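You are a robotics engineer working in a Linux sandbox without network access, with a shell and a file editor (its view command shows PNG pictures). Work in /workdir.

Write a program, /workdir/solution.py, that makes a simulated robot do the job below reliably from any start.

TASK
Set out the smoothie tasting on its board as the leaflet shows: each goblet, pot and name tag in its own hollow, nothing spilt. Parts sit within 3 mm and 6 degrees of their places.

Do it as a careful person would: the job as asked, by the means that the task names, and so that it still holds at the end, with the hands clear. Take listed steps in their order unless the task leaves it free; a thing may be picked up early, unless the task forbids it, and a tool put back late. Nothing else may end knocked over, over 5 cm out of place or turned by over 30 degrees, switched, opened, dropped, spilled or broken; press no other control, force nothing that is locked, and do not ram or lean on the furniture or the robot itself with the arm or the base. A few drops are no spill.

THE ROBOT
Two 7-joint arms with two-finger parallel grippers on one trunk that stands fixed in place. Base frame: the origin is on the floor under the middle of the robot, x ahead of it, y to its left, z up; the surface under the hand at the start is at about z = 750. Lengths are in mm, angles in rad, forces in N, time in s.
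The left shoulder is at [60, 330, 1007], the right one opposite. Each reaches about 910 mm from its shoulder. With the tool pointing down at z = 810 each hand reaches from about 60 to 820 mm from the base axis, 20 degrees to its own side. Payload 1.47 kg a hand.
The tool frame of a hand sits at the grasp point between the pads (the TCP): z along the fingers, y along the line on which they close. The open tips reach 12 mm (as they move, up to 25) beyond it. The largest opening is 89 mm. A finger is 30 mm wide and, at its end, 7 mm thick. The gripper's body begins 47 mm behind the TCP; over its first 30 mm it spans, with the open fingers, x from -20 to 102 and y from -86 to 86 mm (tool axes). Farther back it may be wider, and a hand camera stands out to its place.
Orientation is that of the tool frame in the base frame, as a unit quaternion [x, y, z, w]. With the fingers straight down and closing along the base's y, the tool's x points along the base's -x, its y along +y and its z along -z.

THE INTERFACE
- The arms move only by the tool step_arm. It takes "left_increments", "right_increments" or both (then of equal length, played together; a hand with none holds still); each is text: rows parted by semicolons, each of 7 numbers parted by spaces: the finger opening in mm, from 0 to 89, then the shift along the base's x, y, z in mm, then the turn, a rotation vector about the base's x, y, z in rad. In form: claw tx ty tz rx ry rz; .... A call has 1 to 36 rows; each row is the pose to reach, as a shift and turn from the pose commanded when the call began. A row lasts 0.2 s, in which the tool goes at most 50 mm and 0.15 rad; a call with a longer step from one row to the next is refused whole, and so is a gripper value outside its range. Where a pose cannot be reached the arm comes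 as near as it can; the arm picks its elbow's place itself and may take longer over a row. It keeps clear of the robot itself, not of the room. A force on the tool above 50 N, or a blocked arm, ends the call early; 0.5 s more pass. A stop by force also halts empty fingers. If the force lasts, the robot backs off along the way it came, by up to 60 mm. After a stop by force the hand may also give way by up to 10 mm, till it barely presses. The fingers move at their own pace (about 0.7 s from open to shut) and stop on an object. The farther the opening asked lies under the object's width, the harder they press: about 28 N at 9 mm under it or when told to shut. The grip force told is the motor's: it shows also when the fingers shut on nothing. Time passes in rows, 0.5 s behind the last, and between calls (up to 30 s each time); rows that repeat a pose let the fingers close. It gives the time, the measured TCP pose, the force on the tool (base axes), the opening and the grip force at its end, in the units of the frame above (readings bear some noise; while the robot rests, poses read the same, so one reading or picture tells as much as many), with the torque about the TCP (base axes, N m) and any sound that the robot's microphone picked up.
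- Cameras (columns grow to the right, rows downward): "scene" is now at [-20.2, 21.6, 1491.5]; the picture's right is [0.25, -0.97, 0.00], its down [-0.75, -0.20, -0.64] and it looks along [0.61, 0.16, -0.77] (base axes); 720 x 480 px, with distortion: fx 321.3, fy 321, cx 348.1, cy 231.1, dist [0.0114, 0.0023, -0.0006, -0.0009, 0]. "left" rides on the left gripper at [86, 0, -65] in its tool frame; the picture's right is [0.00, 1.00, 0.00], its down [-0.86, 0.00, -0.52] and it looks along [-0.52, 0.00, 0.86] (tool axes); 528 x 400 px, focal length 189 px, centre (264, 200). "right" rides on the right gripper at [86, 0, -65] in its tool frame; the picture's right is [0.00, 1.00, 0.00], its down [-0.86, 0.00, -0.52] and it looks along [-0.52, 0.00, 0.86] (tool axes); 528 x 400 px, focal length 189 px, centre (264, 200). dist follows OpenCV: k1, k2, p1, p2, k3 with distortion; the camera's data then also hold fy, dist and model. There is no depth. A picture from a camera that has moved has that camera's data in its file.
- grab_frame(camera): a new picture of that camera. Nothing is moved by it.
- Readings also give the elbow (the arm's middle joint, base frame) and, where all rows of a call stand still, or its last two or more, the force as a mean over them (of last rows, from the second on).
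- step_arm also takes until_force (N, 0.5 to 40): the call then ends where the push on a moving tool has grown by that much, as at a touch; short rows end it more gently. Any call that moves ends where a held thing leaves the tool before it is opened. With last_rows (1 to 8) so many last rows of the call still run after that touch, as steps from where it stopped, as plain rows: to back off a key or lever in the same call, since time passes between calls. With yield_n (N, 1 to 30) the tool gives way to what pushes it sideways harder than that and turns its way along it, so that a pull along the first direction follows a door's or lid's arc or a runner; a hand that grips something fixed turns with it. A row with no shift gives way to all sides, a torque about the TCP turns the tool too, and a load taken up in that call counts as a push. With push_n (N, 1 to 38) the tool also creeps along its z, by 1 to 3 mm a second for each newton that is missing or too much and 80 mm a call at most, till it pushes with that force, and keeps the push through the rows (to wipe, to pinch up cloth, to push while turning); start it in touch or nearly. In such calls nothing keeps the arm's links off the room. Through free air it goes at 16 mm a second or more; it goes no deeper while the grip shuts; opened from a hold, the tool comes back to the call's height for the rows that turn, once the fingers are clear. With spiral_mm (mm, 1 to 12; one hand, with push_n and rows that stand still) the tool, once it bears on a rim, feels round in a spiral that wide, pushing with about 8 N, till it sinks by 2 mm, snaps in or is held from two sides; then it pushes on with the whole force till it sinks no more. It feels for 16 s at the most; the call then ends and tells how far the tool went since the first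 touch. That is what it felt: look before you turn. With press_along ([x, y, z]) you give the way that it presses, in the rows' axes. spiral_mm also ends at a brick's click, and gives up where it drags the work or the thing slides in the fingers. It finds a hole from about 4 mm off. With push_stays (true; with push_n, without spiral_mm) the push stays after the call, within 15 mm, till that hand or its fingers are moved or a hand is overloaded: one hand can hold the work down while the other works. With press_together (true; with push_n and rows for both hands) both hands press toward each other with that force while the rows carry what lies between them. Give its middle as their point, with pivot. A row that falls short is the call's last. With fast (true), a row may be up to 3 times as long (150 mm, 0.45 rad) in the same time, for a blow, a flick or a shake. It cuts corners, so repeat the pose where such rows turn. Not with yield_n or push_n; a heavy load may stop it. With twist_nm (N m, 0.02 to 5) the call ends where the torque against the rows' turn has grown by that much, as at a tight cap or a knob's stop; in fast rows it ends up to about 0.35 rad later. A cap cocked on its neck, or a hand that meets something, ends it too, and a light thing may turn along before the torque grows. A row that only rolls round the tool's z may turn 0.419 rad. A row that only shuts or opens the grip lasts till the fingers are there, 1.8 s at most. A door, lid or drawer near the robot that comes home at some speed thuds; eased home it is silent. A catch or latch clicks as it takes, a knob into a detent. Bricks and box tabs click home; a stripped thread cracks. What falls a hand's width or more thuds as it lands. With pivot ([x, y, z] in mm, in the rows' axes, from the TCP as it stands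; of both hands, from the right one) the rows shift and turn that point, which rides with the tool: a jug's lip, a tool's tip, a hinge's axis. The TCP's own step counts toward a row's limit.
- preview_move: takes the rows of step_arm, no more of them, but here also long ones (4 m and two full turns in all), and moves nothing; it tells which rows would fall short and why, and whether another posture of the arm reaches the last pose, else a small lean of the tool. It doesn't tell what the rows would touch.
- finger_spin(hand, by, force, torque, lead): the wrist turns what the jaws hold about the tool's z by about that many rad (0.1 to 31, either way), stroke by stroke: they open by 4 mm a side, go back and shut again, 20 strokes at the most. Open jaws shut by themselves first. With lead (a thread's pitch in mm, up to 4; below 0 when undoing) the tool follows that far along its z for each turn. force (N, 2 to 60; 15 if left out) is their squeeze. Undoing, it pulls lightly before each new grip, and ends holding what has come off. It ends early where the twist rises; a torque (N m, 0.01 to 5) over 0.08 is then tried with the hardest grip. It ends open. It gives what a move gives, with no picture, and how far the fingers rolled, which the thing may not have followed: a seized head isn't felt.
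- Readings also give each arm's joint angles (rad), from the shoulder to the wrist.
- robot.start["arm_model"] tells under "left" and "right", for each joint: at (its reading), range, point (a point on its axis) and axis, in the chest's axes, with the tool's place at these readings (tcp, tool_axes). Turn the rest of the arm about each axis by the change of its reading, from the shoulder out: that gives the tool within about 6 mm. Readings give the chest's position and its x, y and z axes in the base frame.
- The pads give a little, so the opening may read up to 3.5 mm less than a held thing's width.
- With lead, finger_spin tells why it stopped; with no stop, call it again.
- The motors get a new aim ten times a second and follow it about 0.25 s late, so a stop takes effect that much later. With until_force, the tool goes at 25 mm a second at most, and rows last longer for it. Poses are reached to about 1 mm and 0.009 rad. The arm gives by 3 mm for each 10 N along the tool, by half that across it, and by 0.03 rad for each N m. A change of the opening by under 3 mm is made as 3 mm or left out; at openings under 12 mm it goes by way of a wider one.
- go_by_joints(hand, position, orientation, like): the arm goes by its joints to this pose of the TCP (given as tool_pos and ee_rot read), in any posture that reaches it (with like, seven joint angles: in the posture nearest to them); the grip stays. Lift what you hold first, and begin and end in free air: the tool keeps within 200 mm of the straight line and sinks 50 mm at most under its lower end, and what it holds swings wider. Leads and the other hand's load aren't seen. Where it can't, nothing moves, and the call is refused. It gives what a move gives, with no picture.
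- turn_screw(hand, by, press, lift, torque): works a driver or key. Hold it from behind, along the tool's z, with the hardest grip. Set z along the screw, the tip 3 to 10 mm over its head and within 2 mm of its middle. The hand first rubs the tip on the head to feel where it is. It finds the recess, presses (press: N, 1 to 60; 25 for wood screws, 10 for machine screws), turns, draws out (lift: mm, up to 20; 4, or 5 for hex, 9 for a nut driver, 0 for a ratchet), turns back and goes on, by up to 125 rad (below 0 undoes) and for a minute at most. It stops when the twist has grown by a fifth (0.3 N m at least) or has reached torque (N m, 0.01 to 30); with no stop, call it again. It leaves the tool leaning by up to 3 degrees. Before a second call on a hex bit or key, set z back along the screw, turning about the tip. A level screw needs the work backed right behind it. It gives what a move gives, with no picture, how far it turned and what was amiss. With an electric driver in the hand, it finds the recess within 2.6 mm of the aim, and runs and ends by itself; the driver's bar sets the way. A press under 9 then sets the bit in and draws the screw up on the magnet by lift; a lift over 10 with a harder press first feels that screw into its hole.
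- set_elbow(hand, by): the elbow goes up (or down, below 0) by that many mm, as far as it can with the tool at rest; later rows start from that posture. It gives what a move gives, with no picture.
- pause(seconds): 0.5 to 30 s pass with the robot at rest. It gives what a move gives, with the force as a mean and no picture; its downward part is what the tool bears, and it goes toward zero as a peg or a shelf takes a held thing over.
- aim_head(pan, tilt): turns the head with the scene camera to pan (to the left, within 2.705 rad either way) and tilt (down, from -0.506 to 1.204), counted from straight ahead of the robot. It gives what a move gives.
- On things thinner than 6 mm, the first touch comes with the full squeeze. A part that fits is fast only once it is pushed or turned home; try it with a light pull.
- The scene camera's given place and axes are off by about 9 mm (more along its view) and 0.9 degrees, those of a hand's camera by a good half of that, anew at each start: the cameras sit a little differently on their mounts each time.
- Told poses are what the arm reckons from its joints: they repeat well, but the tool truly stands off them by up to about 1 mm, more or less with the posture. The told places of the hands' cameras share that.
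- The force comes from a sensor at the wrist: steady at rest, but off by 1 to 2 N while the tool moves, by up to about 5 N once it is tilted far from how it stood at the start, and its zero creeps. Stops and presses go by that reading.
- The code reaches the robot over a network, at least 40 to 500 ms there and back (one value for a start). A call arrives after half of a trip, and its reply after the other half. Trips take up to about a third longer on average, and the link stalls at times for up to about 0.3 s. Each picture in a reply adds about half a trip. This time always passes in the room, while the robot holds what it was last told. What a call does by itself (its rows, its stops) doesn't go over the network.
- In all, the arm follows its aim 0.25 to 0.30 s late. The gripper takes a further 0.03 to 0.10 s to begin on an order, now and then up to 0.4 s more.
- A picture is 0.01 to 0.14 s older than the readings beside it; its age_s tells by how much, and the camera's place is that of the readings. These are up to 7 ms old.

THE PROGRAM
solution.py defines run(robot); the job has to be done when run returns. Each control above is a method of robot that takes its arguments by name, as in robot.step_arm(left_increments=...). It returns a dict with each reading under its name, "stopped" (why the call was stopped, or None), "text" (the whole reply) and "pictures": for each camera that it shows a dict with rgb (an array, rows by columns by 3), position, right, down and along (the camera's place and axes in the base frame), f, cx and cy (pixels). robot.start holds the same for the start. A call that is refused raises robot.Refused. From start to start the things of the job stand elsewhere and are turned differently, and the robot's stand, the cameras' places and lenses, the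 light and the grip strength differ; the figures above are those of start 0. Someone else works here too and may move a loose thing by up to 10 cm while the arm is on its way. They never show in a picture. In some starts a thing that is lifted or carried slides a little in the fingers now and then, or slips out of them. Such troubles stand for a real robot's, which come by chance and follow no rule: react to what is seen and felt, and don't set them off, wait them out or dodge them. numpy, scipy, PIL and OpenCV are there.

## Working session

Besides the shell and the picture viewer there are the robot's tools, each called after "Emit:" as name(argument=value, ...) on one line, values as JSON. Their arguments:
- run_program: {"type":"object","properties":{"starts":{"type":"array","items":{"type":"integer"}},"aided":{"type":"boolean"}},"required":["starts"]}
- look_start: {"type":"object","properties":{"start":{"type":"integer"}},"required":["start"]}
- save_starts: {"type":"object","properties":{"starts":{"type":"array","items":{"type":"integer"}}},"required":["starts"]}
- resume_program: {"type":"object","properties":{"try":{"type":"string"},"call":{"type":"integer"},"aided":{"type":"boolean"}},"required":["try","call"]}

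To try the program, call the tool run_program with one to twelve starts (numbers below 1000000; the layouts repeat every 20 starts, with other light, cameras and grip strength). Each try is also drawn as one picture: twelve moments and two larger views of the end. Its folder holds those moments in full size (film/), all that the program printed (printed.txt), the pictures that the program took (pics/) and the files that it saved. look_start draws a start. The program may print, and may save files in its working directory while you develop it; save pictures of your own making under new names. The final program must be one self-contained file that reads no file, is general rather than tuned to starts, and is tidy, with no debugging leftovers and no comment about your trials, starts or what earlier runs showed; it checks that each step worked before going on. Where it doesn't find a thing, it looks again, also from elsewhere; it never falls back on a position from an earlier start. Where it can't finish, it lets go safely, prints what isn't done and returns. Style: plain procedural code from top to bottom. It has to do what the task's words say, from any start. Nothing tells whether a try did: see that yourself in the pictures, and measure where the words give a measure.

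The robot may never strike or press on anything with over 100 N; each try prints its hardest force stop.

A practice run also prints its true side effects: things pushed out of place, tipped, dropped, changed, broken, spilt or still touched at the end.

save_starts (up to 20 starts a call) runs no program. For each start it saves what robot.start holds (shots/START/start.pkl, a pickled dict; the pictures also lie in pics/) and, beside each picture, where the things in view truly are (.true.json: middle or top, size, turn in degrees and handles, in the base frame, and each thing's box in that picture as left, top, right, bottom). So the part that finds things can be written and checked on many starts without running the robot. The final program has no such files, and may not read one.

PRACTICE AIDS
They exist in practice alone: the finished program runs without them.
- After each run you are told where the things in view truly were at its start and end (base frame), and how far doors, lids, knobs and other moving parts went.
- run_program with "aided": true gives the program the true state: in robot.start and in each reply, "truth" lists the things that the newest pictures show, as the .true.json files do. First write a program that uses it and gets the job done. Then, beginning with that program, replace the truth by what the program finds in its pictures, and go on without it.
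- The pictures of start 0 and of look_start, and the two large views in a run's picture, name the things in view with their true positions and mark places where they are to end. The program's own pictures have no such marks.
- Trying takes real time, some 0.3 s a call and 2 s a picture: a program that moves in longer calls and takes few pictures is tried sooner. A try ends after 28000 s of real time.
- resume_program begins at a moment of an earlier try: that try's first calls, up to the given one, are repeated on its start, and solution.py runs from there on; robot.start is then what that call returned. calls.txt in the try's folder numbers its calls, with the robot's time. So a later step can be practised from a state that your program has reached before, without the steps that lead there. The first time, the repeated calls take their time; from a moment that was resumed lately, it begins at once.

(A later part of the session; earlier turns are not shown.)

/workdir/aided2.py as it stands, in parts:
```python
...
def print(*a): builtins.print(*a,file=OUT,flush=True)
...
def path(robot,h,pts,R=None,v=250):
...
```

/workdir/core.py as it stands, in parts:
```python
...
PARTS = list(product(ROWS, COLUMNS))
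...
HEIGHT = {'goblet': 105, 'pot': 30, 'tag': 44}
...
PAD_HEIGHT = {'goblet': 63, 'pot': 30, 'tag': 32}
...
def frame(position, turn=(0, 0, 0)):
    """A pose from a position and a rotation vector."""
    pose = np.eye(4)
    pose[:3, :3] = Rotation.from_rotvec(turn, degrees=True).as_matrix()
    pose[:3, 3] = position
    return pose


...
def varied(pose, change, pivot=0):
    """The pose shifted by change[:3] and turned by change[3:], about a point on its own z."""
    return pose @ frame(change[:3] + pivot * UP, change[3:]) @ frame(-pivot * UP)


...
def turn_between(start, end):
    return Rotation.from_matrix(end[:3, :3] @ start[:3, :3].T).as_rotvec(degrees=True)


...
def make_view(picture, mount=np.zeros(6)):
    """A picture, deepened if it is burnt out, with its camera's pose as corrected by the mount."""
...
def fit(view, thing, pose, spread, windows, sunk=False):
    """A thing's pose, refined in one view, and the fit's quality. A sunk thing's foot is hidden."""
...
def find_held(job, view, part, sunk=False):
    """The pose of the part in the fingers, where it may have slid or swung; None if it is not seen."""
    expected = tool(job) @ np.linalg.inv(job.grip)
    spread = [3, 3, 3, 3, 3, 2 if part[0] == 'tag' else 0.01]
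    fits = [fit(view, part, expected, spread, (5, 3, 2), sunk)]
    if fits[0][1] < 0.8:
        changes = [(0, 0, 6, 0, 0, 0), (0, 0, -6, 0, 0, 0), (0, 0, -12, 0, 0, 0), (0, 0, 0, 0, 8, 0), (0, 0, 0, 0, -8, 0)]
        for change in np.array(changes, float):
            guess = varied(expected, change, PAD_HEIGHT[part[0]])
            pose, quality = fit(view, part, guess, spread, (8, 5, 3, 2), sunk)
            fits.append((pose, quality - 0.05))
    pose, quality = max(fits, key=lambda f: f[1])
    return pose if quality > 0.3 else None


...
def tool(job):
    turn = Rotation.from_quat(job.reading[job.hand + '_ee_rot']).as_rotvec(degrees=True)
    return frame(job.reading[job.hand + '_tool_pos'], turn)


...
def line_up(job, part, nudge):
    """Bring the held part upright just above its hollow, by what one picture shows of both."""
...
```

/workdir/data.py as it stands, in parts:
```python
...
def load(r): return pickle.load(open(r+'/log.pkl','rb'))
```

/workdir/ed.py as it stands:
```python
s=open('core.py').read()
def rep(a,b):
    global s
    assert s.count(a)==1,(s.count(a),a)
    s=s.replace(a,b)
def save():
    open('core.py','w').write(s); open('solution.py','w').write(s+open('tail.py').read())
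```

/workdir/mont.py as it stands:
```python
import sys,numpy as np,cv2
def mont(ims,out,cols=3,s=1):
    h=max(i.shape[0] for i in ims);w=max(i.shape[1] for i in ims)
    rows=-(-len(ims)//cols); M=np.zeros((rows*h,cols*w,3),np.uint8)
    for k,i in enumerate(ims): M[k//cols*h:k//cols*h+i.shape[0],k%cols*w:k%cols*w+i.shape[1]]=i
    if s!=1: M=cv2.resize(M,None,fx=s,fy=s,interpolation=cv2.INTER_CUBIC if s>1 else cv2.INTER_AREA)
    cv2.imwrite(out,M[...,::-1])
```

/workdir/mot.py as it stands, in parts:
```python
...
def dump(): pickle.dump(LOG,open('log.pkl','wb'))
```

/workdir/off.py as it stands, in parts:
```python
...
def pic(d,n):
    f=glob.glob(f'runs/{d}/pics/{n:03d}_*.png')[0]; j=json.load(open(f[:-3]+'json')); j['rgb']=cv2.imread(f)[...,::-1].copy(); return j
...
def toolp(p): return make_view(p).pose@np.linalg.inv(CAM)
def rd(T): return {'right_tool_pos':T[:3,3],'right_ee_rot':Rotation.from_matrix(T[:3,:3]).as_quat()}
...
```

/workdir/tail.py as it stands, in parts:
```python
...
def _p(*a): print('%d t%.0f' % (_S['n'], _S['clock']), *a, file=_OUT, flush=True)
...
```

```bash
cd /workdir; python3 off.py; cat show.py; ls runs | tail -50 | tr '\n' ' '
```

```text
[-2.8 -2.4 -8.4  0.3 -0.4 -0.4] [495.4  68.8 772.5] 0.9574468085106383
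152 board [-0.4 -0.4 -0.5] nominal [ 0.3  1.  59.9] fit-nom [-0.2 -1.9 -1.5] [ 0.2 -0.4  0. ] q 0.77
154 board [-0.3 -0.6 -0.9] nominal [ 0.6  1.6 21.3] fit-nom [ 2.7 -2.3 -6.4] [ 0.4  1.3 -0. ] q 0.75
157 board [-0.2 -0.7 -1.1] nominal [-2.8  1.3 24.1] fit-nom [ 2.2 -2.4 -5.7] [ 0.3  1.2 -0. ] q 0.75
159 board [-0.2 -0.6 -0.9] nominal [-2.7  1.7 25.1] fit-nom [ 2.1 -2.3 -5.6] [0.3 1.3 0. ] q 0.74
162 board [-0.2 -0.5 -0.9] nominal [-2.4  2.4 27.1] fit-nom [ 2.7 -2.2 -6.3] [0.4 1.5 0. ] q 0.75
164 board [-0.4 -0.6 -1. ] nominal [ 1.   1.  20.4] fit-nom [ 1.8 -2.4 -5.3] [0.2 1.3 0. ] q 0.74
166 board [-0.3 -0.3 -1.1] nominal [-0.5  2.2 21.2] fit-nom [ 1.7 -2.5 -5.2] [0.  1.2 0. ] q 0.75
168 board [-0.1 -0.5 -1.1] nominal [-2.7  1.5 24.6] fit-nom [ 2.  -2.5 -5.4] [0.2 1.3 0. ] q 0.74
172 board [-0.4 -0.7 -1.1] nominal [-3.1  1.5 26.2] fit-nom [ 2.1 -2.4 -5.4] [0.2 1.3 0. ] q 0.75
174 board [-0.3 -0.6 -0.9] nominal [-4.2  1.8 23.6] fit-nom [ 2.1 -2.3 -5.4] [0.3 1.2 0. ] q 0.75
177 board [-0.3 -0.6 -1. ] nominal [-3.8  1.4 25. ] fit-nom [ 2.  -2.3 -5.3] [0.4 1.3 0. ] q 0.75
180 board [-0.2 -0.6 -1. ] nominal [-0.6  2.  24.2] fit-nom [ 2.2 -2.3 -5.5] [0.4 1.4 0. ] q 0.75
183 board [-0.3 -0.6 -0.9] nominal [-0.7  1.4 24.8] fit-nom [-0.4 -1.8 -1.4] [ 0.6 -0.1  0. ] q 0.74
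185 board [-0.4 -0.5 -0.9] nominal [-2.9  1.1 25.4] fit-nom [-0.5 -1.7 -1.2] [ 0.7 -0.2  0. ] q 0.77
193 board [-0.3 -0.7 -0.9] nominal [-3.6 -0.1 26.5] fit-nom [-0.5 -1.8 -1.3] [ 0.5 -0.3  0. ] q 0.75
208 board [-0.2 -0.6 -1. ] nominal [-5.3  1.8 27. ] fit-nom [-0.5 -1.5 -1.2] [ 0.8 -0.3  0. ] q 0.74
210 board [-0.4 -0.6 -1.1] nominal [ 2.9  0.9 20. ] fit-nom [-0.5 -1.9 -1.5] [ 0.3 -0.1 -0. ] q 0.72
import pickle,sys,numpy as np
from core import *
import core
from mont import mont
def toolof(l):
    return frame(l['reading'][l['hand']+'_tool_pos'],Rotation.from_quat(l['reading'][l['hand']+'_ee_rot']).as_rotvec(degrees=True))
def tpose(l,k):
    t=l['truth'][k]; return frame([*t['centre'][:2],t['centre'][2]-HEIGHT[k[0]]/2],(t['yaw']+90)*UP*(k[0]=='tag'))
def draw(v,k,pose,s=4,w=50,dots=True):
    sh=placed(outline(k[0],into(pose,v.pose[:3,3])),pose); px=project(v,sh[:,0]); e,n,f=find_edges(v,sh,k[1],3)
    c=((px.max(0)+px.min(0))/2).round().astype(int); x0,y0=c[0]-w,c[1]-w
    A=np.float32([[s,0,-x0*s+(s-1)/2],[0,s,-y0*s+(s-1)/2]])
    im=cv2.warpAffine(v.rgb.astype(np.uint8),A,(int(2*w*s),int(2*w*s)),flags=cv2.INTER_CUBIC)
    if dots:
      for p,q,ok in zip(px,e,f):
        cv2.circle(im,tuple((A@[*p,1]).round().astype(int)),1,(255,0,255),-1)
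        if ok: cv2.circle(im,tuple((A@[*q,1]).round().astype(int)),1,(0,255,255),-1)
    return im[::-1,::-1]
if __name__=='__main__':
    ims=[]
    for a in sys.argv[2:]:
        r,ns=a.split(':'); ns=[int(n) for n in ns.split(',')]
        for l in pickle.load(open(f'runs/{r}/log.pkl','rb')):
            if l['n'] in ns:
                if sys.argv[1]=='full': ims.append(l['pic']['rgb'][::-1,::-1]); continue
                w=int(sys.argv[1]); ims.append(draw(make_view(l['pic'],l['mount']),l['part'],tpose(l,l['part']),200/w,w))
    mont(ims,'pics/b.png',3 if sys.argv[1]=='full' else 4)
015_start168 015_start170 015_start171 015_start173 015_start175 015_start177 016_start171 017_start149 017_start160 017_start171 017_start180 017_start185 017_start187 017_start189 017_start192 017_start194 017_start196 017_start198 017_start199 018_start165 018_start167 018_start169 018_start172 018_start174 018_start176 018_start178 018_start179 018_start181 018_start186 019_start200 019_start201 019_start202 019_start203 019_start204 019_start205 019_start206 019_start207 019_start208 019_start209 020_start210 020_start211 020_start212 020_start213 020_start214 020_start215 020_start216 020_start217 020_start218 020_start219 021_start217 
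```

View /workdir/pics/b.png

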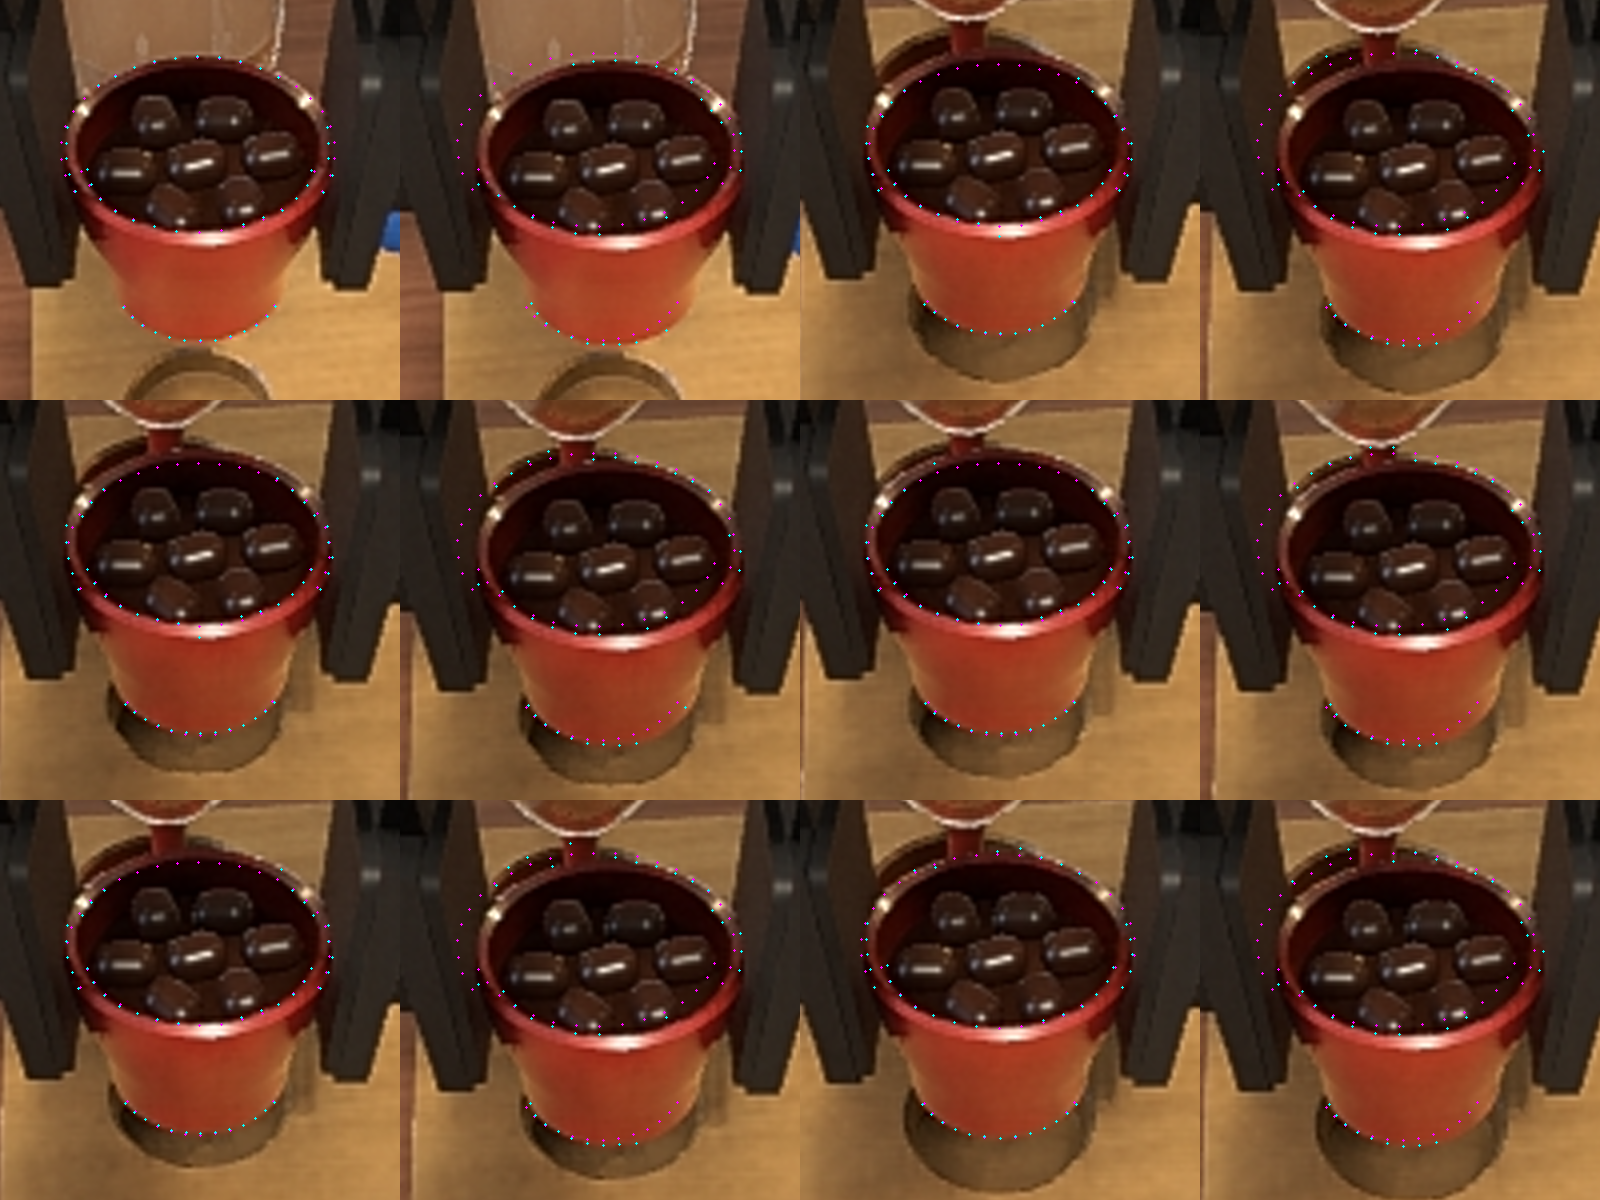

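```bash
cd /workdir; cat > rc.py <<'EOF'
import os,pickle,sys,glob,numpy as np
from multiprocessing import Pool
import core as C
from core import *
from types import SimpleNamespace as NS
from show import toolof
def held(job,view,part,sunk,div,win,margin):
    expected = tool(job) @ np.linalg.inv(job.grip)
    spread = np.array([3, 3, 3, 3, 3, 2 if part[0] == 'tag' else 0.01])
    fits = [fit(view, part, expected, spread, (5, 3, 2), sunk)]
    if div:
        p,q=fit(view,part,expected,spread/np.array(div),win,sunk); fits.append((p,q+margin))
    if max(f[1] for f in fits) < 0.8:
        changes = [(0, 0, 6, 0, 0, 0), (0, 0, -6, 0, 0, 0), (0, 0, -12, 0, 0, 0), (0, 0, 0, 0, 8, 0), (0, 0, 0, 0, -8, 0)]
        for change in np.array(changes, float):
            guess = varied(expected, change, PAD_HEIGHT[part[0]])
            pose, quality = fit(view, part, guess, spread, (8, 5, 3, 2), sunk)
            fits.append((pose, quality - 0.05))
    i=int(np.argmax([f[1] for f in fits])); return fits[i][0],fits[i][1],i
VAR=eval(os.environ.get('VAR','[(0,0,0),(4,(3,2,2),.08),(8,(3,2,2),.08)]'))
def one(f):
    out=[]; run=f.split('/')[1]; grips=None
    for l in pickle.load(open(f,'rb')):
        top=l['stack'][-1] if l['stack'] else ''
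        if 'pick' in l['stack']: grips=None
        if top!='line_up' or l['part'][0] not in sys.argv[1]: continue
        k=l['part']; b=l['truth']['tasting board']; be=l['board'][:3,3]-[*b['centre'][:2],773]
        if abs(be).max()>5: be*=0
        first=grips is None
        if first: grips=[l['grip']]*len(VAR)
        v=make_view(l['pic'],l['mount']); res=[]
        for i,var in enumerate(VAR):
            job=NS(hand=l['hand'],reading=l['reading'],grip=grips[i])
            p,q,w=held(job,v,k,False,*var); grips[i]=np.linalg.inv(p)@tool(job)
            res.append(np.r_[(p@[0,0,HEIGHT[k[0]]/2,1])[:3]-l['truth'][k]['centre']-be,q,w,np.degrees(np.arccos(min(1,p[2,2])))-l['truth'][k]['tilt']])
        out.append((run,l['n'],k,first,np.array(res)))
    return out
if __name__=='__main__':
    fs=sorted(sum([glob.glob(f'runs/{a}/log.pkl') for a in sys.argv[2:]],[]))
    with Pool(2) as p: R=sum(p.map(one,fs,1),[])
    pickle.dump(R,open('rc.pkl','wb'))
    for k in PARTS:
        X=[r for r in R if r[2]==k and not r[3]]
        if not X: continue
        for i in range(len(VAR)):
            E=np.array([r[4][i] for r in X]); j=np.linalg.norm(E[:,:3],axis=1).argmax()
            print(*k,i,len(X),'bias',E[:,:3].mean(0).round(1),'sd',E[:,:3].std(0).round(2),'tilt %.1f'%np.sqrt((E[:,5]**2).mean()),'tight %.2f'%(E[:,4]==1).mean(),'worst',E[j,:3].round(1),X[j][0][9:],X[j][1])
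EOF
time python3 rc.py 'pot goblet tag' '017*' '018*'
```

```text
goblet red 0 38 bias [-0.  -0.1  0.3] sd [0.56 0.48 0.36] tilt 0.5 tight 0.00 worst [-1.5  0.4 -0.1] 174 38
goblet red 1 38 bias [-0.   0.   0.1] sd [0.54 0.5  0.46] tilt 0.4 tight 1.00 worst [-1.4  1.2 -1.1] 174 38
goblet red 2 38 bias [-0.   0.1  0.1] sd [0.52 0.52 0.47] tilt 0.4 tight 1.00 worst [-1.4  1.1 -1. ] 174 38
goblet blue 0 34 bias [-0.1  0.1  0.3] sd [0.49 0.54 0.53] tilt 0.3 tight 0.00 worst [-0.7 -1.4  0.7] 194 61
goblet blue 1 34 bias [-0.1  0.2  0.2] sd [0.49 0.49 0.53] tilt 0.3 tight 0.97 worst [-0.8 -1.3  0.6] 194 61
goblet blue 2 34 bias [-0.1  0.1  0.2] sd [0.48 0.48 0.48] tilt 0.3 tight 0.91 worst [-0.9 -1.   0.4] 194 61
goblet green 0 38 bias [-0.1 -0.1  0.4] sd [0.5  0.39 0.42] tilt 0.4 tight 0.00 worst [-0.5 -0.5  1.3] 169 84
goblet green 1 38 bias [-0.1 -0.1  0.3] sd [0.49 0.37 0.39] tilt 0.4 tight 0.97 worst [-0.5 -0.5  1.3] 169 84
goblet green 2 38 bias [-0.1 -0.   0.3] sd [0.45 0.37 0.39] tilt 0.4 tight 0.92 worst [ 0.3 -0.8  1.1] 178 88
goblet yellow 0 47 bias [-0.1 -0.4  0.6] sd [0.55 0.37 0.49] tilt 0.6 tight 0.00 worst [-0.4 -1.1  1.5] 179 103
goblet yellow 1 47 bias [-0.1 -0.1  0.4] sd [0.53 0.48 0.51] tilt 0.6 tight 0.94 worst [-0.5 -1.2  1. ] 196 105
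goblet yellow 2 47 bias [-0.1  0.   0.2] sd [0.51 0.61 0.52] tilt 0.6 tight 0.89 worst [ 0.1  1.1 -1.2] 187 101
pot red 0 45 bias [ 0.1  0.1 -0.2] sd [0.43 0.38 0.66] tilt 0.6 tight 0.02 worst [ 0.3  0.6 -2.2] 167 128
pot red 1 45 bias [ 0.2  0.  -0.3] sd [0.47 0.4  0.55] tilt 0.5 tight 1.00 worst [-0.   0.8 -1.7] 167 128
pot red 2 45 bias [ 0.2  0.  -0.3] sd [0.52 0.4  0.55] tilt 0.4 tight 0.98 worst [-0.2  0.8 -1.4] 167 128
pot blue 0 40 bias [ 0.2  0.3 -0.2] sd [0.58 0.43 0.48] tilt 0.8 tight 0.00 worst [-1.5  0.4  1. ] 174 157
pot blue 1 40 bias [ 0.2  0.2 -0.3] sd [0.45 0.43 0.37] tilt 0.7 tight 0.97 worst [ 0.7  1.1 -0.5] 192 155
pot blue 2 40 bias [ 0.3  0.1 -0.5] sd [0.58 0.42 0.53] tilt 0.5 tight 0.97 worst [ 1.4  1.1 -1.2] 192 155
pot green 0 36 bias [-0.1  0.   0. ] sd [0.55 0.44 0.41] tilt 0.6 tight 0.00 worst [-1.5  0.1  0.4] 187 174
pot green 1 36 bias [ 0.  -0.  -0.2] sd [0.47 0.43 0.39] tilt 0.6 tight 1.00 worst [ 1.1  0.1 -0.5] 172 176
pot green 2 36 bias [ 0.  -0.  -0.2] sd [0.46 0.44 0.49] tilt 0.5 tight 0.97 worst [-0.1 -0.6 -1.3] 174 187
pot yellow 0 43 bias [ 0.  -0.2 -0.1] sd [0.54 0.47 0.63] tilt 0.5 tight 0.00 worst [ 0.8 -0.2 -1.7] 172 203
pot yellow 1 43 bias [ 0.1 -0.2 -0.1] sd [0.44 0.45 0.47] tilt 0.4 tight 1.00 worst [-1.2  0.5  1. ] 187 201
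pot yellow 2 43 bias [ 0.1 -0.2 -0.1] sd [0.52 0.44 0.5 ] tilt 0.4 tight 0.95 worst [ 0.8 -1.2 -0.2] 178 199
tag red 0 40 bias [ 0.2 -0.  -0.2] sd [0.55 0.54 0.41] tilt 0.5 tight 0.00 worst [ 0.6  0.6 -1.2] 171 216
tag red 1 40 bias [ 0.2 -0.  -0.1] sd [0.55 0.54 0.47] tilt 0.4 tight 1.00 worst [ 0.6  0.7 -1.2] 171 216
tag red 2 40 bias [ 0.1 -0.   0. ] sd [0.57 0.53 0.53] tilt 0.4 tight 0.97 worst [-0.4 -0.9  1.4] 149 220
tag blue 0 37 bias [ 0.5 -0.1 -0.4] sd [0.48 0.48 0.39] tilt 0.3 tight 0.00 worst [ 0.8 -1.1 -1. ] 178 245
tag blue 1 37 bias [ 0.5 -0.1 -0.4] sd [0.47 0.48 0.39] tilt 0.3 tight 1.00 worst [ 0.8 -1.1 -1. ] 178 245
tag blue 2 37 bias [ 0.5 -0.1 -0.4] sd [0.46 0.48 0.35] tilt 0.3 tight 1.00 worst [ 0.8 -1.1 -1. ] 178 245
tag green 0 40 bias [ 0.4 -0.3 -0.4] sd [0.42 0.52 0.4 ] tilt 0.4 tight 0.00 worst [ 0.9 -0.9 -1.3] 169 263
tag green 1 40 bias [ 0.4 -0.3 -0.4] sd [0.42 0.51 0.39] tilt 0.3 tight 0.97 worst [ 0.9 -0.9 -1.2] 169 263
tag green 2 40 bias [ 0.4 -0.3 -0.3] sd [0.42 0.51 0.42] tilt 0.3 tight 0.97 worst [ 0.8 -0.9 -1.1] 169 263
tag yellow 0 33 bias [ 0.3 -0.2 -0.3] sd [0.47 0.43 0.42] tilt 0.5 tight 0.00 worst [ 1.1 -1.  -0.8] 198 281
tag yellow 1 33 bias [ 0.2 -0.2 -0.3] sd [0.46 0.43 0.43] tilt 0.5 tight 1.00 worst [ 1.1 -0.9 -0.8] 198 281
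tag yellow 2 33 bias [ 0.2 -0.3 -0.2] sd [0.49 0.42 0.46] tilt 0.4 tight 1.00 worst [ 1.3 -0.9 -1. ] 198 281
real	1m3.932s
user	2m1.651s
sys	0m2.480s
```

```bash
cd /workdir; cat > off2.py <<'EOF'
from off import *
import sys
from rc import held
part=('pot','red'); g0=np.linalg.inv(frame([574,-259,754]))@toolp(pic(d,147))
for var in [(4,(3,2,2),.08),(4,(2,2),.08),(6,(3,2,2),.08),(8,(3,2,2),.08)]:
  print(var)
  g=g0.copy(); T=toolp(pic(d,147)); 
  job=NS(hand='right',board=board,grip=g0@np.eye(4))
  job.grip=np.linalg.inv(frame([574,-260.5,754]))@T
  for n in (152,154,157,159,162,164,166,168,172,174,177,180):
    p=pic(d,n); T=toolp(p); job.reading=rd(T); v=make_view(p,mount); pose,q,i=held(job,v,part,False,*var)
    job.grip=np.linalg.inv(pose)@T; nom=T@np.linalg.inv(g0)
    print(n,(pose[:3,3]-nom[:3,3]).round(1),turn_between(nom,pose).round(1),round(q,2),i)
EOF
python3 off2.py
```

```text
(4, (3, 2, 2), 0.08)
152 [-0.7 -1.9 -1.1] [ 0.  -0.1  0. ] 0.83 1
154 [-0.7 -2.  -1.3] [ 0.1 -0.1  0. ] 0.76 1
157 [-0.6 -2.  -1.3] [ 0.1 -0.1  0. ] 0.76 1
159 [-0.6 -1.9 -1.3] [ 0.1 -0.2  0. ] 0.82 1
162 [-0.6 -1.8 -1.2] [ 0.2 -0.2  0. ] 0.83 1
164 [-0.6 -1.8 -1.3] [ 0.2 -0.2  0. ] 0.82 1
166 [-0.5 -1.9 -1.3] [ 0.3 -0.2 -0. ] 0.78 1
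168 [-0.5 -1.9 -1.4] [ 0.2 -0.2  0. ] 0.76 1
172 [-0.4 -1.9 -1.3] [ 0.3 -0.2  0. ] 0.83 1
174 [-0.4 -1.9 -1.4] [ 0.3 -0.2  0. ] 0.78 1
177 [-0.4 -1.9 -1.4] [ 0.3 -0.2  0. ] 0.82 1
180 [-0.4 -1.8 -1.3] [ 0.4 -0.2  0. ] 0.83 1
(4, (2, 2), 0.08)
152 [-0.3 -2.  -1.5] [ 0.3 -0.4  0. ] 0.77 0
154 [-0.4 -1.9 -1.5] [ 0.2 -0.3  0. ] 0.76 1
157 [-0.3 -2.  -1.6] [ 0.1 -0.2  0. ] 0.74 1
159 [-0.4 -1.9 -1.4] [ 0.1 -0.2  0. ] 0.82 1
162 [-0.5 -1.9 -1.3] [ 0.2 -0.2  0. ] 0.85 1
164 [-0.6 -1.9 -1.3] [ 0.2 -0.2  0. ] 0.82 1
166 [-0.5 -1.9 -1.3] [ 0.2 -0.2 -0. ] 0.74 1
168 [-0.5 -1.9 -1.3] [ 0.2 -0.2  0. ] 0.76 1
172 [-0.5 -1.9 -1.3] [ 0.3 -0.2  0. ] 0.83 1
174 [-0.4 -1.9 -1.4] [ 0.3 -0.2  0. ] 0.78 1
177 [-0.4 -1.9 -1.4] [ 0.3 -0.2  0. ] 0.8 1
180 [-0.4 -1.8 -1.3] [ 0.4 -0.2  0. ] 0.83 1
(6, (3, 2, 2), 0.08)
152 [-0.8 -1.8 -1. ] [-0.1  0.  -0. ] 0.78 1
154 [-0.8 -2.  -1.1] [-0.1 -0.   0. ] 0.76 1
157 [-0.7 -2.  -1.2] [-0.  -0.1  0. ] 0.76 1
159 [-0.7 -1.9 -1.2] [ 0.  -0.1  0. ] 0.82 1
162 [-0.7 -1.9 -1.2] [ 0.1 -0.1  0. ] 0.8 1
164 [-0.7 -1.9 -1.2] [ 0.1 -0.1  0. ] 0.82 1
166 [-0.6 -1.9 -1.2] [ 0.1 -0.2 -0. ] 0.74 1
168 [-0.6 -2.  -1.3] [ 0.2 -0.2  0. ] 0.76 1
172 [-0.5 -1.9 -1.3] [ 0.2 -0.2  0. ] 0.82 1
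174 [-0.5 -2.  -1.3] [ 0.2 -0.2  0. ] 0.78 1
177 [-0.5 -1.9 -1.4] [ 0.2 -0.2  0. ] 0.82 1
180 [-0.5 -1.9 -1.3] [ 0.3 -0.2  0. ] 0.85 1
(8, (3, 2, 2), 0.08)
152 [-0.3 -2.  -1.5] [ 0.3 -0.4  0. ] 0.77 0
154 [-0.3 -1.9 -1.5] [ 0.2 -0.3  0. ] 0.76 1
157 [-0.3 -1.9 -1.5] [ 0.2 -0.3  0. ] 0.76 1
159 [-0.3 -1.9 -1.5] [ 0.2 -0.3  0. ] 0.83 1
162 [-0.4 -1.9 -1.4] [ 0.2 -0.3  0. ] 0.85 1
164 [-0.4 -1.9 -1.4] [ 0.2 -0.3  0. ] 0.82 1
166 [-0.4 -1.9 -1.4] [ 0.2 -0.3 -0. ] 0.76 1
168 [-0.4 -2.  -1.5] [ 0.2 -0.2  0. ] 0.76 1
172 [-0.4 -1.9 -1.4] [ 0.3 -0.3  0. ] 0.83 1
174 [-0.4 -1.9 -1.4] [ 0.3 -0.2  0. ] 0.78 1
177 [-0.4 -1.9 -1.4] [ 0.3 -0.2  0. ] 0.8 1
180 [-0.4 -1.9 -1.4] [ 0.3 -0.2  0. ] 0.85 1
```

```bash
cd /workdir; VAR='[(0,0,0),(4,(3,2,2),.12),(4,(3,2,2),.2)]' python3 rc.py 'pot goblet tag' '014*' '015*' '016*' '021*'; python3 - <<'EOF'
import pickle,numpy as np
R=pickle.load(open('/workdir/rc.pkl','rb'))
for r in R:
    d=np.abs(r[4][1,:3]-r[4][0,:3]).max(); d2=np.abs(r[4][2,:3]-r[4][0,:3]).max()
    if d>1.2 or d2>1.2: print(r[0][9:],r[1],r[2],r[3],*[x.round(1) for x in r[4][:,[0,1,2,3,5]]])
EOF
```

```text
goblet red 0 41 bias [ 0.   0.3 -0. ] sd [0.47 0.59 0.4 ] tilt 0.3 tight 0.00 worst [-0.2  2.1 -0.1] 163 38
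goblet red 1 41 bias [ 0.   0.4 -0.1] sd [0.47 0.66 0.42] tilt 0.4 tight 1.00 worst [-0.4  2.  -1.1] 157 38
goblet red 2 41 bias [ 0.   0.4 -0.1] sd [0.47 0.66 0.42] tilt 0.4 tight 1.00 worst [-0.4  2.  -1.1] 157 38
goblet blue 0 45 bias [0.2 0.3 0.1] sd [0.45 0.66 0.37] tilt 0.4 tight 0.00 worst [ 1.   1.4 -0.3] 177 63
goblet blue 1 45 bias [0.2 0.4 0.1] sd [0.45 0.65 0.41] tilt 0.4 tight 0.96 worst [-0.4  1.8 -1.2] 156 59
goblet blue 2 45 bias [0.1 0.4 0.1] sd [0.45 0.65 0.42] tilt 0.4 tight 0.98 worst [-0.4  1.8 -1.2] 156 59
goblet green 0 41 bias [0.  0.  0.2] sd [0.5  0.49 0.55] tilt 0.4 tight 0.00 worst [-0.   0.9  1.3] 163 87
goblet green 1 41 bias [0.  0.1 0.1] sd [0.49 0.44 0.53] tilt 0.4 tight 0.98 worst [-0.   1.   1.2] 163 87
goblet green 2 41 bias [0.  0.1 0.1] sd [0.49 0.44 0.53] tilt 0.4 tight 0.98 worst [-0.   1.   1.2] 163 87
goblet yellow 0 59 bias [ 0.  -0.4  0.5] sd [0.42 0.7  0.5 ] tilt 0.6 tight 0.00 worst [ 0.2 -2.3  0.8] 140 111
goblet yellow 1 59 bias [0. 0. 0.] sd [0.43 0.73 0.62] tilt 0.5 tight 1.00 worst [ 0.1  1.9 -0.7] 140 107
goblet yellow 2 59 bias [0.  0.1 0. ] sd [0.43 0.74 0.62] tilt 0.5 tight 1.00 worst [ 0.1  1.9 -0.7] 140 107
pot red 0 46 bias [ 0.  0. -0.] sd [0.55 0.39 0.68] tilt 0.6 tight 0.00 worst [ 1.8  0.7 -0.4] 145 138
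pot red 1 46 bias [ 0.2 -0.  -0.1] sd [0.6  0.38 0.64] tilt 0.5 tight 1.00 worst [ 2.2  0.4 -0.9] 145 138
pot red 2 46 bias [ 0.2 -0.  -0.1] sd [0.6  0.38 0.64] tilt 0.5 tight 1.00 worst [ 2.2  0.4 -0.9] 145 138
pot blue 0 52 bias [ 0.3  0.1 -0.1] sd [0.58 0.4  0.52] tilt 0.7 tight 0.00 worst [ 1.9 -0.3 -1.5] 141 145
pot blue 1 52 bias [ 0.3 -0.  -0.2] sd [0.52 0.39 0.44] tilt 0.7 tight 1.00 worst [ 1.6 -0.2 -0.9] 145 161
pot blue 2 52 bias [ 0.3 -0.  -0.1] sd [0.51 0.38 0.45] tilt 0.7 tight 1.00 worst [ 1.6 -0.2 -0.9] 145 161
pot green 0 46 bias [-0.4  0.1  0.4] sd [0.48 0.45 0.48] tilt 0.6 tight 0.00 worst [-1.8  1.2  1.3] 145 188
pot green 1 46 bias [-0.2  0.   0. ] sd [0.46 0.45 0.5 ] tilt 0.6 tight 1.00 worst [-0.9  1.1  1.4] 159 176
pot green 2 46 bias [-0.2  0.   0. ] sd [0.46 0.45 0.5 ] tilt 0.6 tight 1.00 worst [-0.9  1.1  1.4] 159 176
pot yellow 0 47 bias [-0.2 -0.1  0.2] sd [0.51 0.36 0.5 ] tilt 0.6 tight 0.00 worst [ 1.   0.5 -1. ] 175 195
pot yellow 1 47 bias [-0.  -0.1  0. ] sd [0.54 0.36 0.52] tilt 0.5 tight 1.00 worst [ 1.4  0.1 -0.9] 166 193
pot yellow 2 47 bias [-0.  -0.1  0. ] sd [0.54 0.36 0.52] tilt 0.5 tight 1.00 worst [ 1.4  0.1 -0.9] 166 193
tag red 0 51 bias [ 0.4 -0.  -0.4] sd [0.54 0.4  0.43] tilt 0.5 tight 0.00 worst [ 1.7  0.6 -0.3] 145 230
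tag red 1 51 bias [ 0.4 -0.1 -0.3] sd [0.54 0.4  0.41] tilt 0.4 tight 1.00 worst [ 2.   0.6 -0.5] 145 230
tag red 2 51 bias [ 0.4 -0.1 -0.3] sd [0.54 0.4  0.41] tilt 0.4 tight 1.00 worst [ 2.   0.6 -0.5] 145 230
tag blue 0 51 bias [ 0.5  0.1 -0.4] sd [0.41 0.42 0.35] tilt 0.4 tight 0.00 worst [ 1.6 -0.3 -0.7] 152 247
tag blue 1 51 bias [ 0.5  0.1 -0.4] sd [0.39 0.41 0.36] tilt 0.4 tight 1.00 worst [ 1.6 -0.3 -0.7] 152 247
tag blue 2 51 bias [ 0.5  0.1 -0.4] sd [0.39 0.41 0.36] tilt 0.4 tight 1.00 worst [ 1.6 -0.3 -0.7] 152 247
tag green 0 44 bias [ 0.4 -0.1 -0.4] sd [0.38 0.45 0.31] tilt 0.4 tight 0.00 worst [ 0.9 -1.5  0.1] 158 262
tag green 1 44 bias [ 0.4 -0.1 -0.4] sd [0.36 0.45 0.29] tilt 0.3 tight 1.00 worst [ 0.8 -1.5  0.1] 158 262
tag green 2 44 bias [ 0.4 -0.1 -0.4] sd [0.36 0.45 0.29] tilt 0.3 tight 1.00 worst [ 0.8 -1.5  0.1] 158 262
tag yellow 0 38 bias [ 0.2 -0.2 -0.3] sd [0.45 0.4  0.49] tilt 0.4 tight 0.00 worst [ 0.1 -1.2 -1.1] 163 296
tag yellow 1 38 bias [ 0.2 -0.2 -0.2] sd [0.43 0.4  0.48] tilt 0.3 tight 1.00 worst [-0.  -1.2 -1. ] 163 296
tag yellow 2 38 bias [ 0.2 -0.2 -0.2] sd [0.43 0.4  0.48] tilt 0.3 tight 1.00 worst [-0.  -1.2 -1. ] 163 296
140 199 ('pot', 'yellow') True [-0.1  0.3  0.2  0.8  0.4] [ 0.9  0.5 -1.1  0.9  0.1] [ 0.9  0.5 -1.1  1.   0.1]
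140 201 ('pot', 'yellow') False [-0.3 -0.4  0.2  0.8  0.6] [ 0.6 -0.1 -1.2  0.9  0.3] [ 0.6 -0.1 -1.2  0.9  0.3]
156 103 ('goblet', 'yellow') True [-0.1 -0.8  0.9  0.7  0.9] [-0.2  1.2 -1.1  0.7  0.3] [-0.2  1.2 -1.1  0.8  0.3]
157 36 ('goblet', 'red') True [ 0.7  0.2 -0.7  0.7  0.1] [ 0.4  1.5 -1.3  0.7  1. ] [ 0.4  1.5 -1.3  0.8  1. ]
157 106 ('goblet', 'yellow') False [0.1 0.3 0.2 0.6 0.2] [-0.2  1.6 -1.2  0.7  0.4] [-0.2  1.6 -1.2  0.8  0.4]
157 108 ('goblet', 'yellow') False [-0.4 -1.5  1.   0.6  0.2] [-0.4 -0.5 -0.3  0.7  0.4] [-0.4 -0.5 -0.3  0.7  0.4]
166 99 ('goblet', 'yellow') True [-0.2  1.  -1.3  0.6  0.5] [-0.2  0.2  0.   0.7  0.2] [-0.2  0.2  0.   0.8  0.2]
166 170 ('pot', 'green') False [-0.9 -0.4  0.6  0.8 -0.2] [ 0.1 -0.4 -0.7  0.8 -0.8] [ 0.1 -0.4 -0.7  0.9 -0.8]
166 193 ('pot', 'yellow') False [ 0.5 -0.   0.3  0.8 -0.3] [ 1.4  0.1 -0.9  0.9 -0.3] [ 1.4  0.1 -0.9  1.  -0.3]
168 149 ('pot', 'blue') True [ 1.5 -0.2 -1.2  0.9  1.4] [ 1.5 -0.2 -1.2  0.9  1.4] [ 0.1 -0.4 -0.1  1.   0.4]
170 105 ('goblet', 'yellow') True [-0.3  0.1  0.3  0.7  0.9] [-0.3  0.1  0.3  0.7  0.9] [-0.2  1.3 -1.   0.8  0.2]
171 130 ('goblet', 'yellow') True [-0.6 -0.6  0.8  0.6  0.5] [-0.4  0.7  0.   0.7  0.5] [-0.4  0.7  0.   0.8  0.5]
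```

```bash
cd /workdir; cat > /tmp/e.py <<'EOF'
import sys; sys.path.insert(0,'/workdir')
from ed import *
rep('''    """The pose of the part in the fingers, where it may have slid or swung; None if it is not seen."""
    expected = tool(job) @ np.linalg.inv(job.grip)
    spread = [3, 3, 3, 3, 3, 2 if part[0] == 'tag' else 0.01]
    fits = [fit(view, part, expected, spread, (5, 3, 2), sunk)]
    if fits[0][1] < 0.8:
''','''    """The pose of the part in the fingers; None if it is not seen.

    It counts as having slid or swung only where that fits the picture clearly better.
    """
    expected = tool(job) @ np.linalg.inv(job.grip)
    spread = np.array([3, 3, 3, 3, 3, 2 if part[0] == 'tag' else 0.01])
    pose, quality = fit(view, part, expected, spread / 4, (3, 2, 2), sunk)
    fits = [(pose, quality + 0.12), fit(view, part, expected, spread, (5, 3, 2), sunk)]
    if max(quality for _, quality in fits) < 0.8:
''')
rep('''    return pose if quality > 0.3 else None
''','''    return pose if quality > 0.4 else None
''')
save()
EOF
python3 /tmp/e.py; python3 - <<'EOF'
import pickle,numpy as np
R=pickle.load(open('/workdir/rc.pkl','rb'))
for k in ('goblet','pot','tag'):
    q=np.sort([r[4][1,3] for r in R if r[2][0]==k]); print(k,q[:8].round(2))
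EOF
grep -h 'held sunk' runs/01[5-8]*/out.txt | sed 's/.* q \([0-9.]*\) .*/\1/' | sort -n | head -20 | tr '\n' ' '
cat > tail2.py <<'EOF'

_ins = insert
_forced = set()
def insert(job, part):
    want = {('goblet', 'blue'), ('pot', 'red'), ('pot', 'yellow'), ('tag', 'red'), ('tag', 'yellow')}
    if part in want and part not in _forced:
        _forced.add(part); _p('   forced fail'); line_up(job, part, (0, 0)); return False
    return _ins(job, part)
EOF
cat core.py tail.py tail2.py > solution.py
```

```text
goblet [0.5  0.59 0.61 0.64 0.64 0.65 0.65 0.66]
pot [0.82 0.82 0.82 0.84 0.84 0.84 0.84 0.86]
tag [0.84 1.   1.   1.04 1.04 1.04 1.05 1.05]
0.38 0.42 0.43 0.43 0.43 0.45 0.45 0.45 0.47 0.47 0.47 0.47 0.47 0.48 0.48 0.48 0.48 0.48 0.48 0.48 
```

```bash
cd /workdir; cat > /tmp/e.py <<'EOF'
import sys; sys.path.insert(0,'/workdir')
from ed import *
rep('''    pose, quality = fit(view, part, expected, spread / 4, (3, 2, 2), sunk)
    fits = [(pose, quality + 0.12), fit(view, part, expected, spread, (5, 3, 2), sunk)]
    if max(quality for _, quality in fits) < 0.8:
''','''    unmoved = fit(view, part, expected, spread / 4, (3, 2, 2), sunk)
    fits = [fit(view, part, expected, spread, (5, 3, 2), sunk)]
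    if unmoved[1] < 0.7 and fits[0][1] < 0.8:
''')
rep('''    return pose if quality > 0.4 else None
''','''    if quality < unmoved[1] + 0.12:
        pose, quality = unmoved
    return pose if quality > 0.3 else None
''')
save()
EOF
python3 /tmp/e.py; grep -n -A22 '^def find_held' core.py; python3 off.py | tail -17; cat core.py tail.py tail2.py > solution.py
```

```text
408:def find_held(job, view, part, sunk=False):
409-    """The pose of the part in the fingers; None if it is not seen.
410-
411-    It counts as having slid or swung only where that fits the picture clearly better.
412-    """
413-    expected = tool(job) @ np.linalg.inv(job.grip)
414-    spread = np.array([3, 3, 3, 3, 3, 2 if part[0] == 'tag' else 0.01])
415-    unmoved = fit(view, part, expected, spread / 4, (3, 2, 2), sunk)
416-    fits = [fit(view, part, expected, spread, (5, 3, 2), sunk)]
417-    if unmoved[1] < 0.7 and fits[0][1] < 0.8:
418-        changes = [(0, 0, 6, 0, 0, 0), (0, 0, -6, 0, 0, 0), (0, 0, -12, 0, 0, 0), (0, 0, 0, 0, 8, 0), (0, 0, 0, 0, -8, 0)]
419-        for change in np.array(changes, float):
420-            guess = varied(expected, change, PAD_HEIGHT[part[0]])
421-            pose, quality = fit(view, part, guess, spread, (8, 5, 3, 2), sunk)
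422-            fits.append((pose, quality - 0.05))
423-    pose, quality = max(fits, key=lambda f: f[1])
424-    if quality < unmoved[1] + 0.12:
425-        pose, quality = unmoved
426-    return pose if quality > 0.3 else None
427-
428-
429-# ---------------------------------------------------------------- moving an arm
430-
152 board [-0.4 -0.4 -0.5] nominal [ 0.3  1.  59.9] fit-nom [-0.7 -1.6 -1.1] [-0.3  0.1 -0. ] q 0.75
154 board [-0.3 -0.6 -0.9] nominal [ 0.6  1.6 21.3] fit-nom [-0.7 -2.  -1.2] [-0.2 -0.   0. ] q 0.68
157 board [-0.2 -0.7 -1.1] nominal [-2.8  1.3 24.1] fit-nom [-0.6 -2.  -1.3] [-0.1 -0.1 -0. ] q 0.68
159 board [-0.2 -0.6 -0.9] nominal [-2.7  1.7 25.1] fit-nom [-0.6 -1.9 -1.3] [ 0.  -0.2  0. ] q 0.75
162 board [-0.2 -0.5 -0.9] nominal [-2.4  2.4 27.1] fit-nom [-0.6 -1.9 -1.3] [ 0.1 -0.2  0. ] q 0.72
164 board [-0.4 -0.6 -1. ] nominal [ 1.   1.  20.4] fit-nom [-0.6 -1.9 -1.3] [ 0.1 -0.2  0. ] q 0.74
166 board [-0.3 -0.3 -1.1] nominal [-0.5  2.2 21.2] fit-nom [-0.5 -2.  -1.4] [ 0.1 -0.2  0. ] q 0.68
168 board [-0.1 -0.5 -1.1] nominal [-2.7  1.5 24.6] fit-nom [-0.4 -2.  -1.4] [ 0.1 -0.2  0. ] q 0.7
172 board [-0.4 -0.7 -1.1] nominal [-3.1  1.5 26.2] fit-nom [-0.4 -1.9 -1.4] [ 0.3 -0.2  0. ] q 0.75
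174 board [-0.3 -0.6 -0.9] nominal [-4.2  1.8 23.6] fit-nom [-0.4 -1.9 -1.4] [ 0.3 -0.2  0. ] q 0.7
177 board [-0.3 -0.6 -1. ] nominal [-3.8  1.4 25. ] fit-nom [-0.4 -1.9 -1.4] [ 0.3 -0.2  0. ] q 0.74
180 board [-0.2 -0.6 -1. ] nominal [-0.6  2.  24.2] fit-nom [-0.4 -1.8 -1.3] [ 0.4 -0.2  0. ] q 0.75
183 board [-0.3 -0.6 -0.9] nominal [-0.7  1.4 24.8] fit-nom [-0.5 -1.8 -1.3] [ 0.5 -0.2  0. ] q 0.75
185 board [-0.4 -0.5 -0.9] nominal [-2.9  1.1 25.4] fit-nom [-0.5 -1.7 -1.2] [ 0.6 -0.2  0. ] q 0.77
193 board [-0.3 -0.7 -0.9] nominal [-3.6 -0.1 26.5] fit-nom [-0.5 -1.8 -1.3] [ 0.5 -0.2  0. ] q 0.75
208 board [-0.2 -0.6 -1. ] nominal [-5.3  1.8 27. ] fit-nom [-0.5 -1.6 -1.3] [ 0.7 -0.3  0. ] q 0.72
210 board [-0.4 -0.6 -1.1] nominal [ 2.9  0.9 20. ] fit-nom [-0.5 -1.7 -1.3] [ 0.6 -0.2  0. ] q 0.74
```

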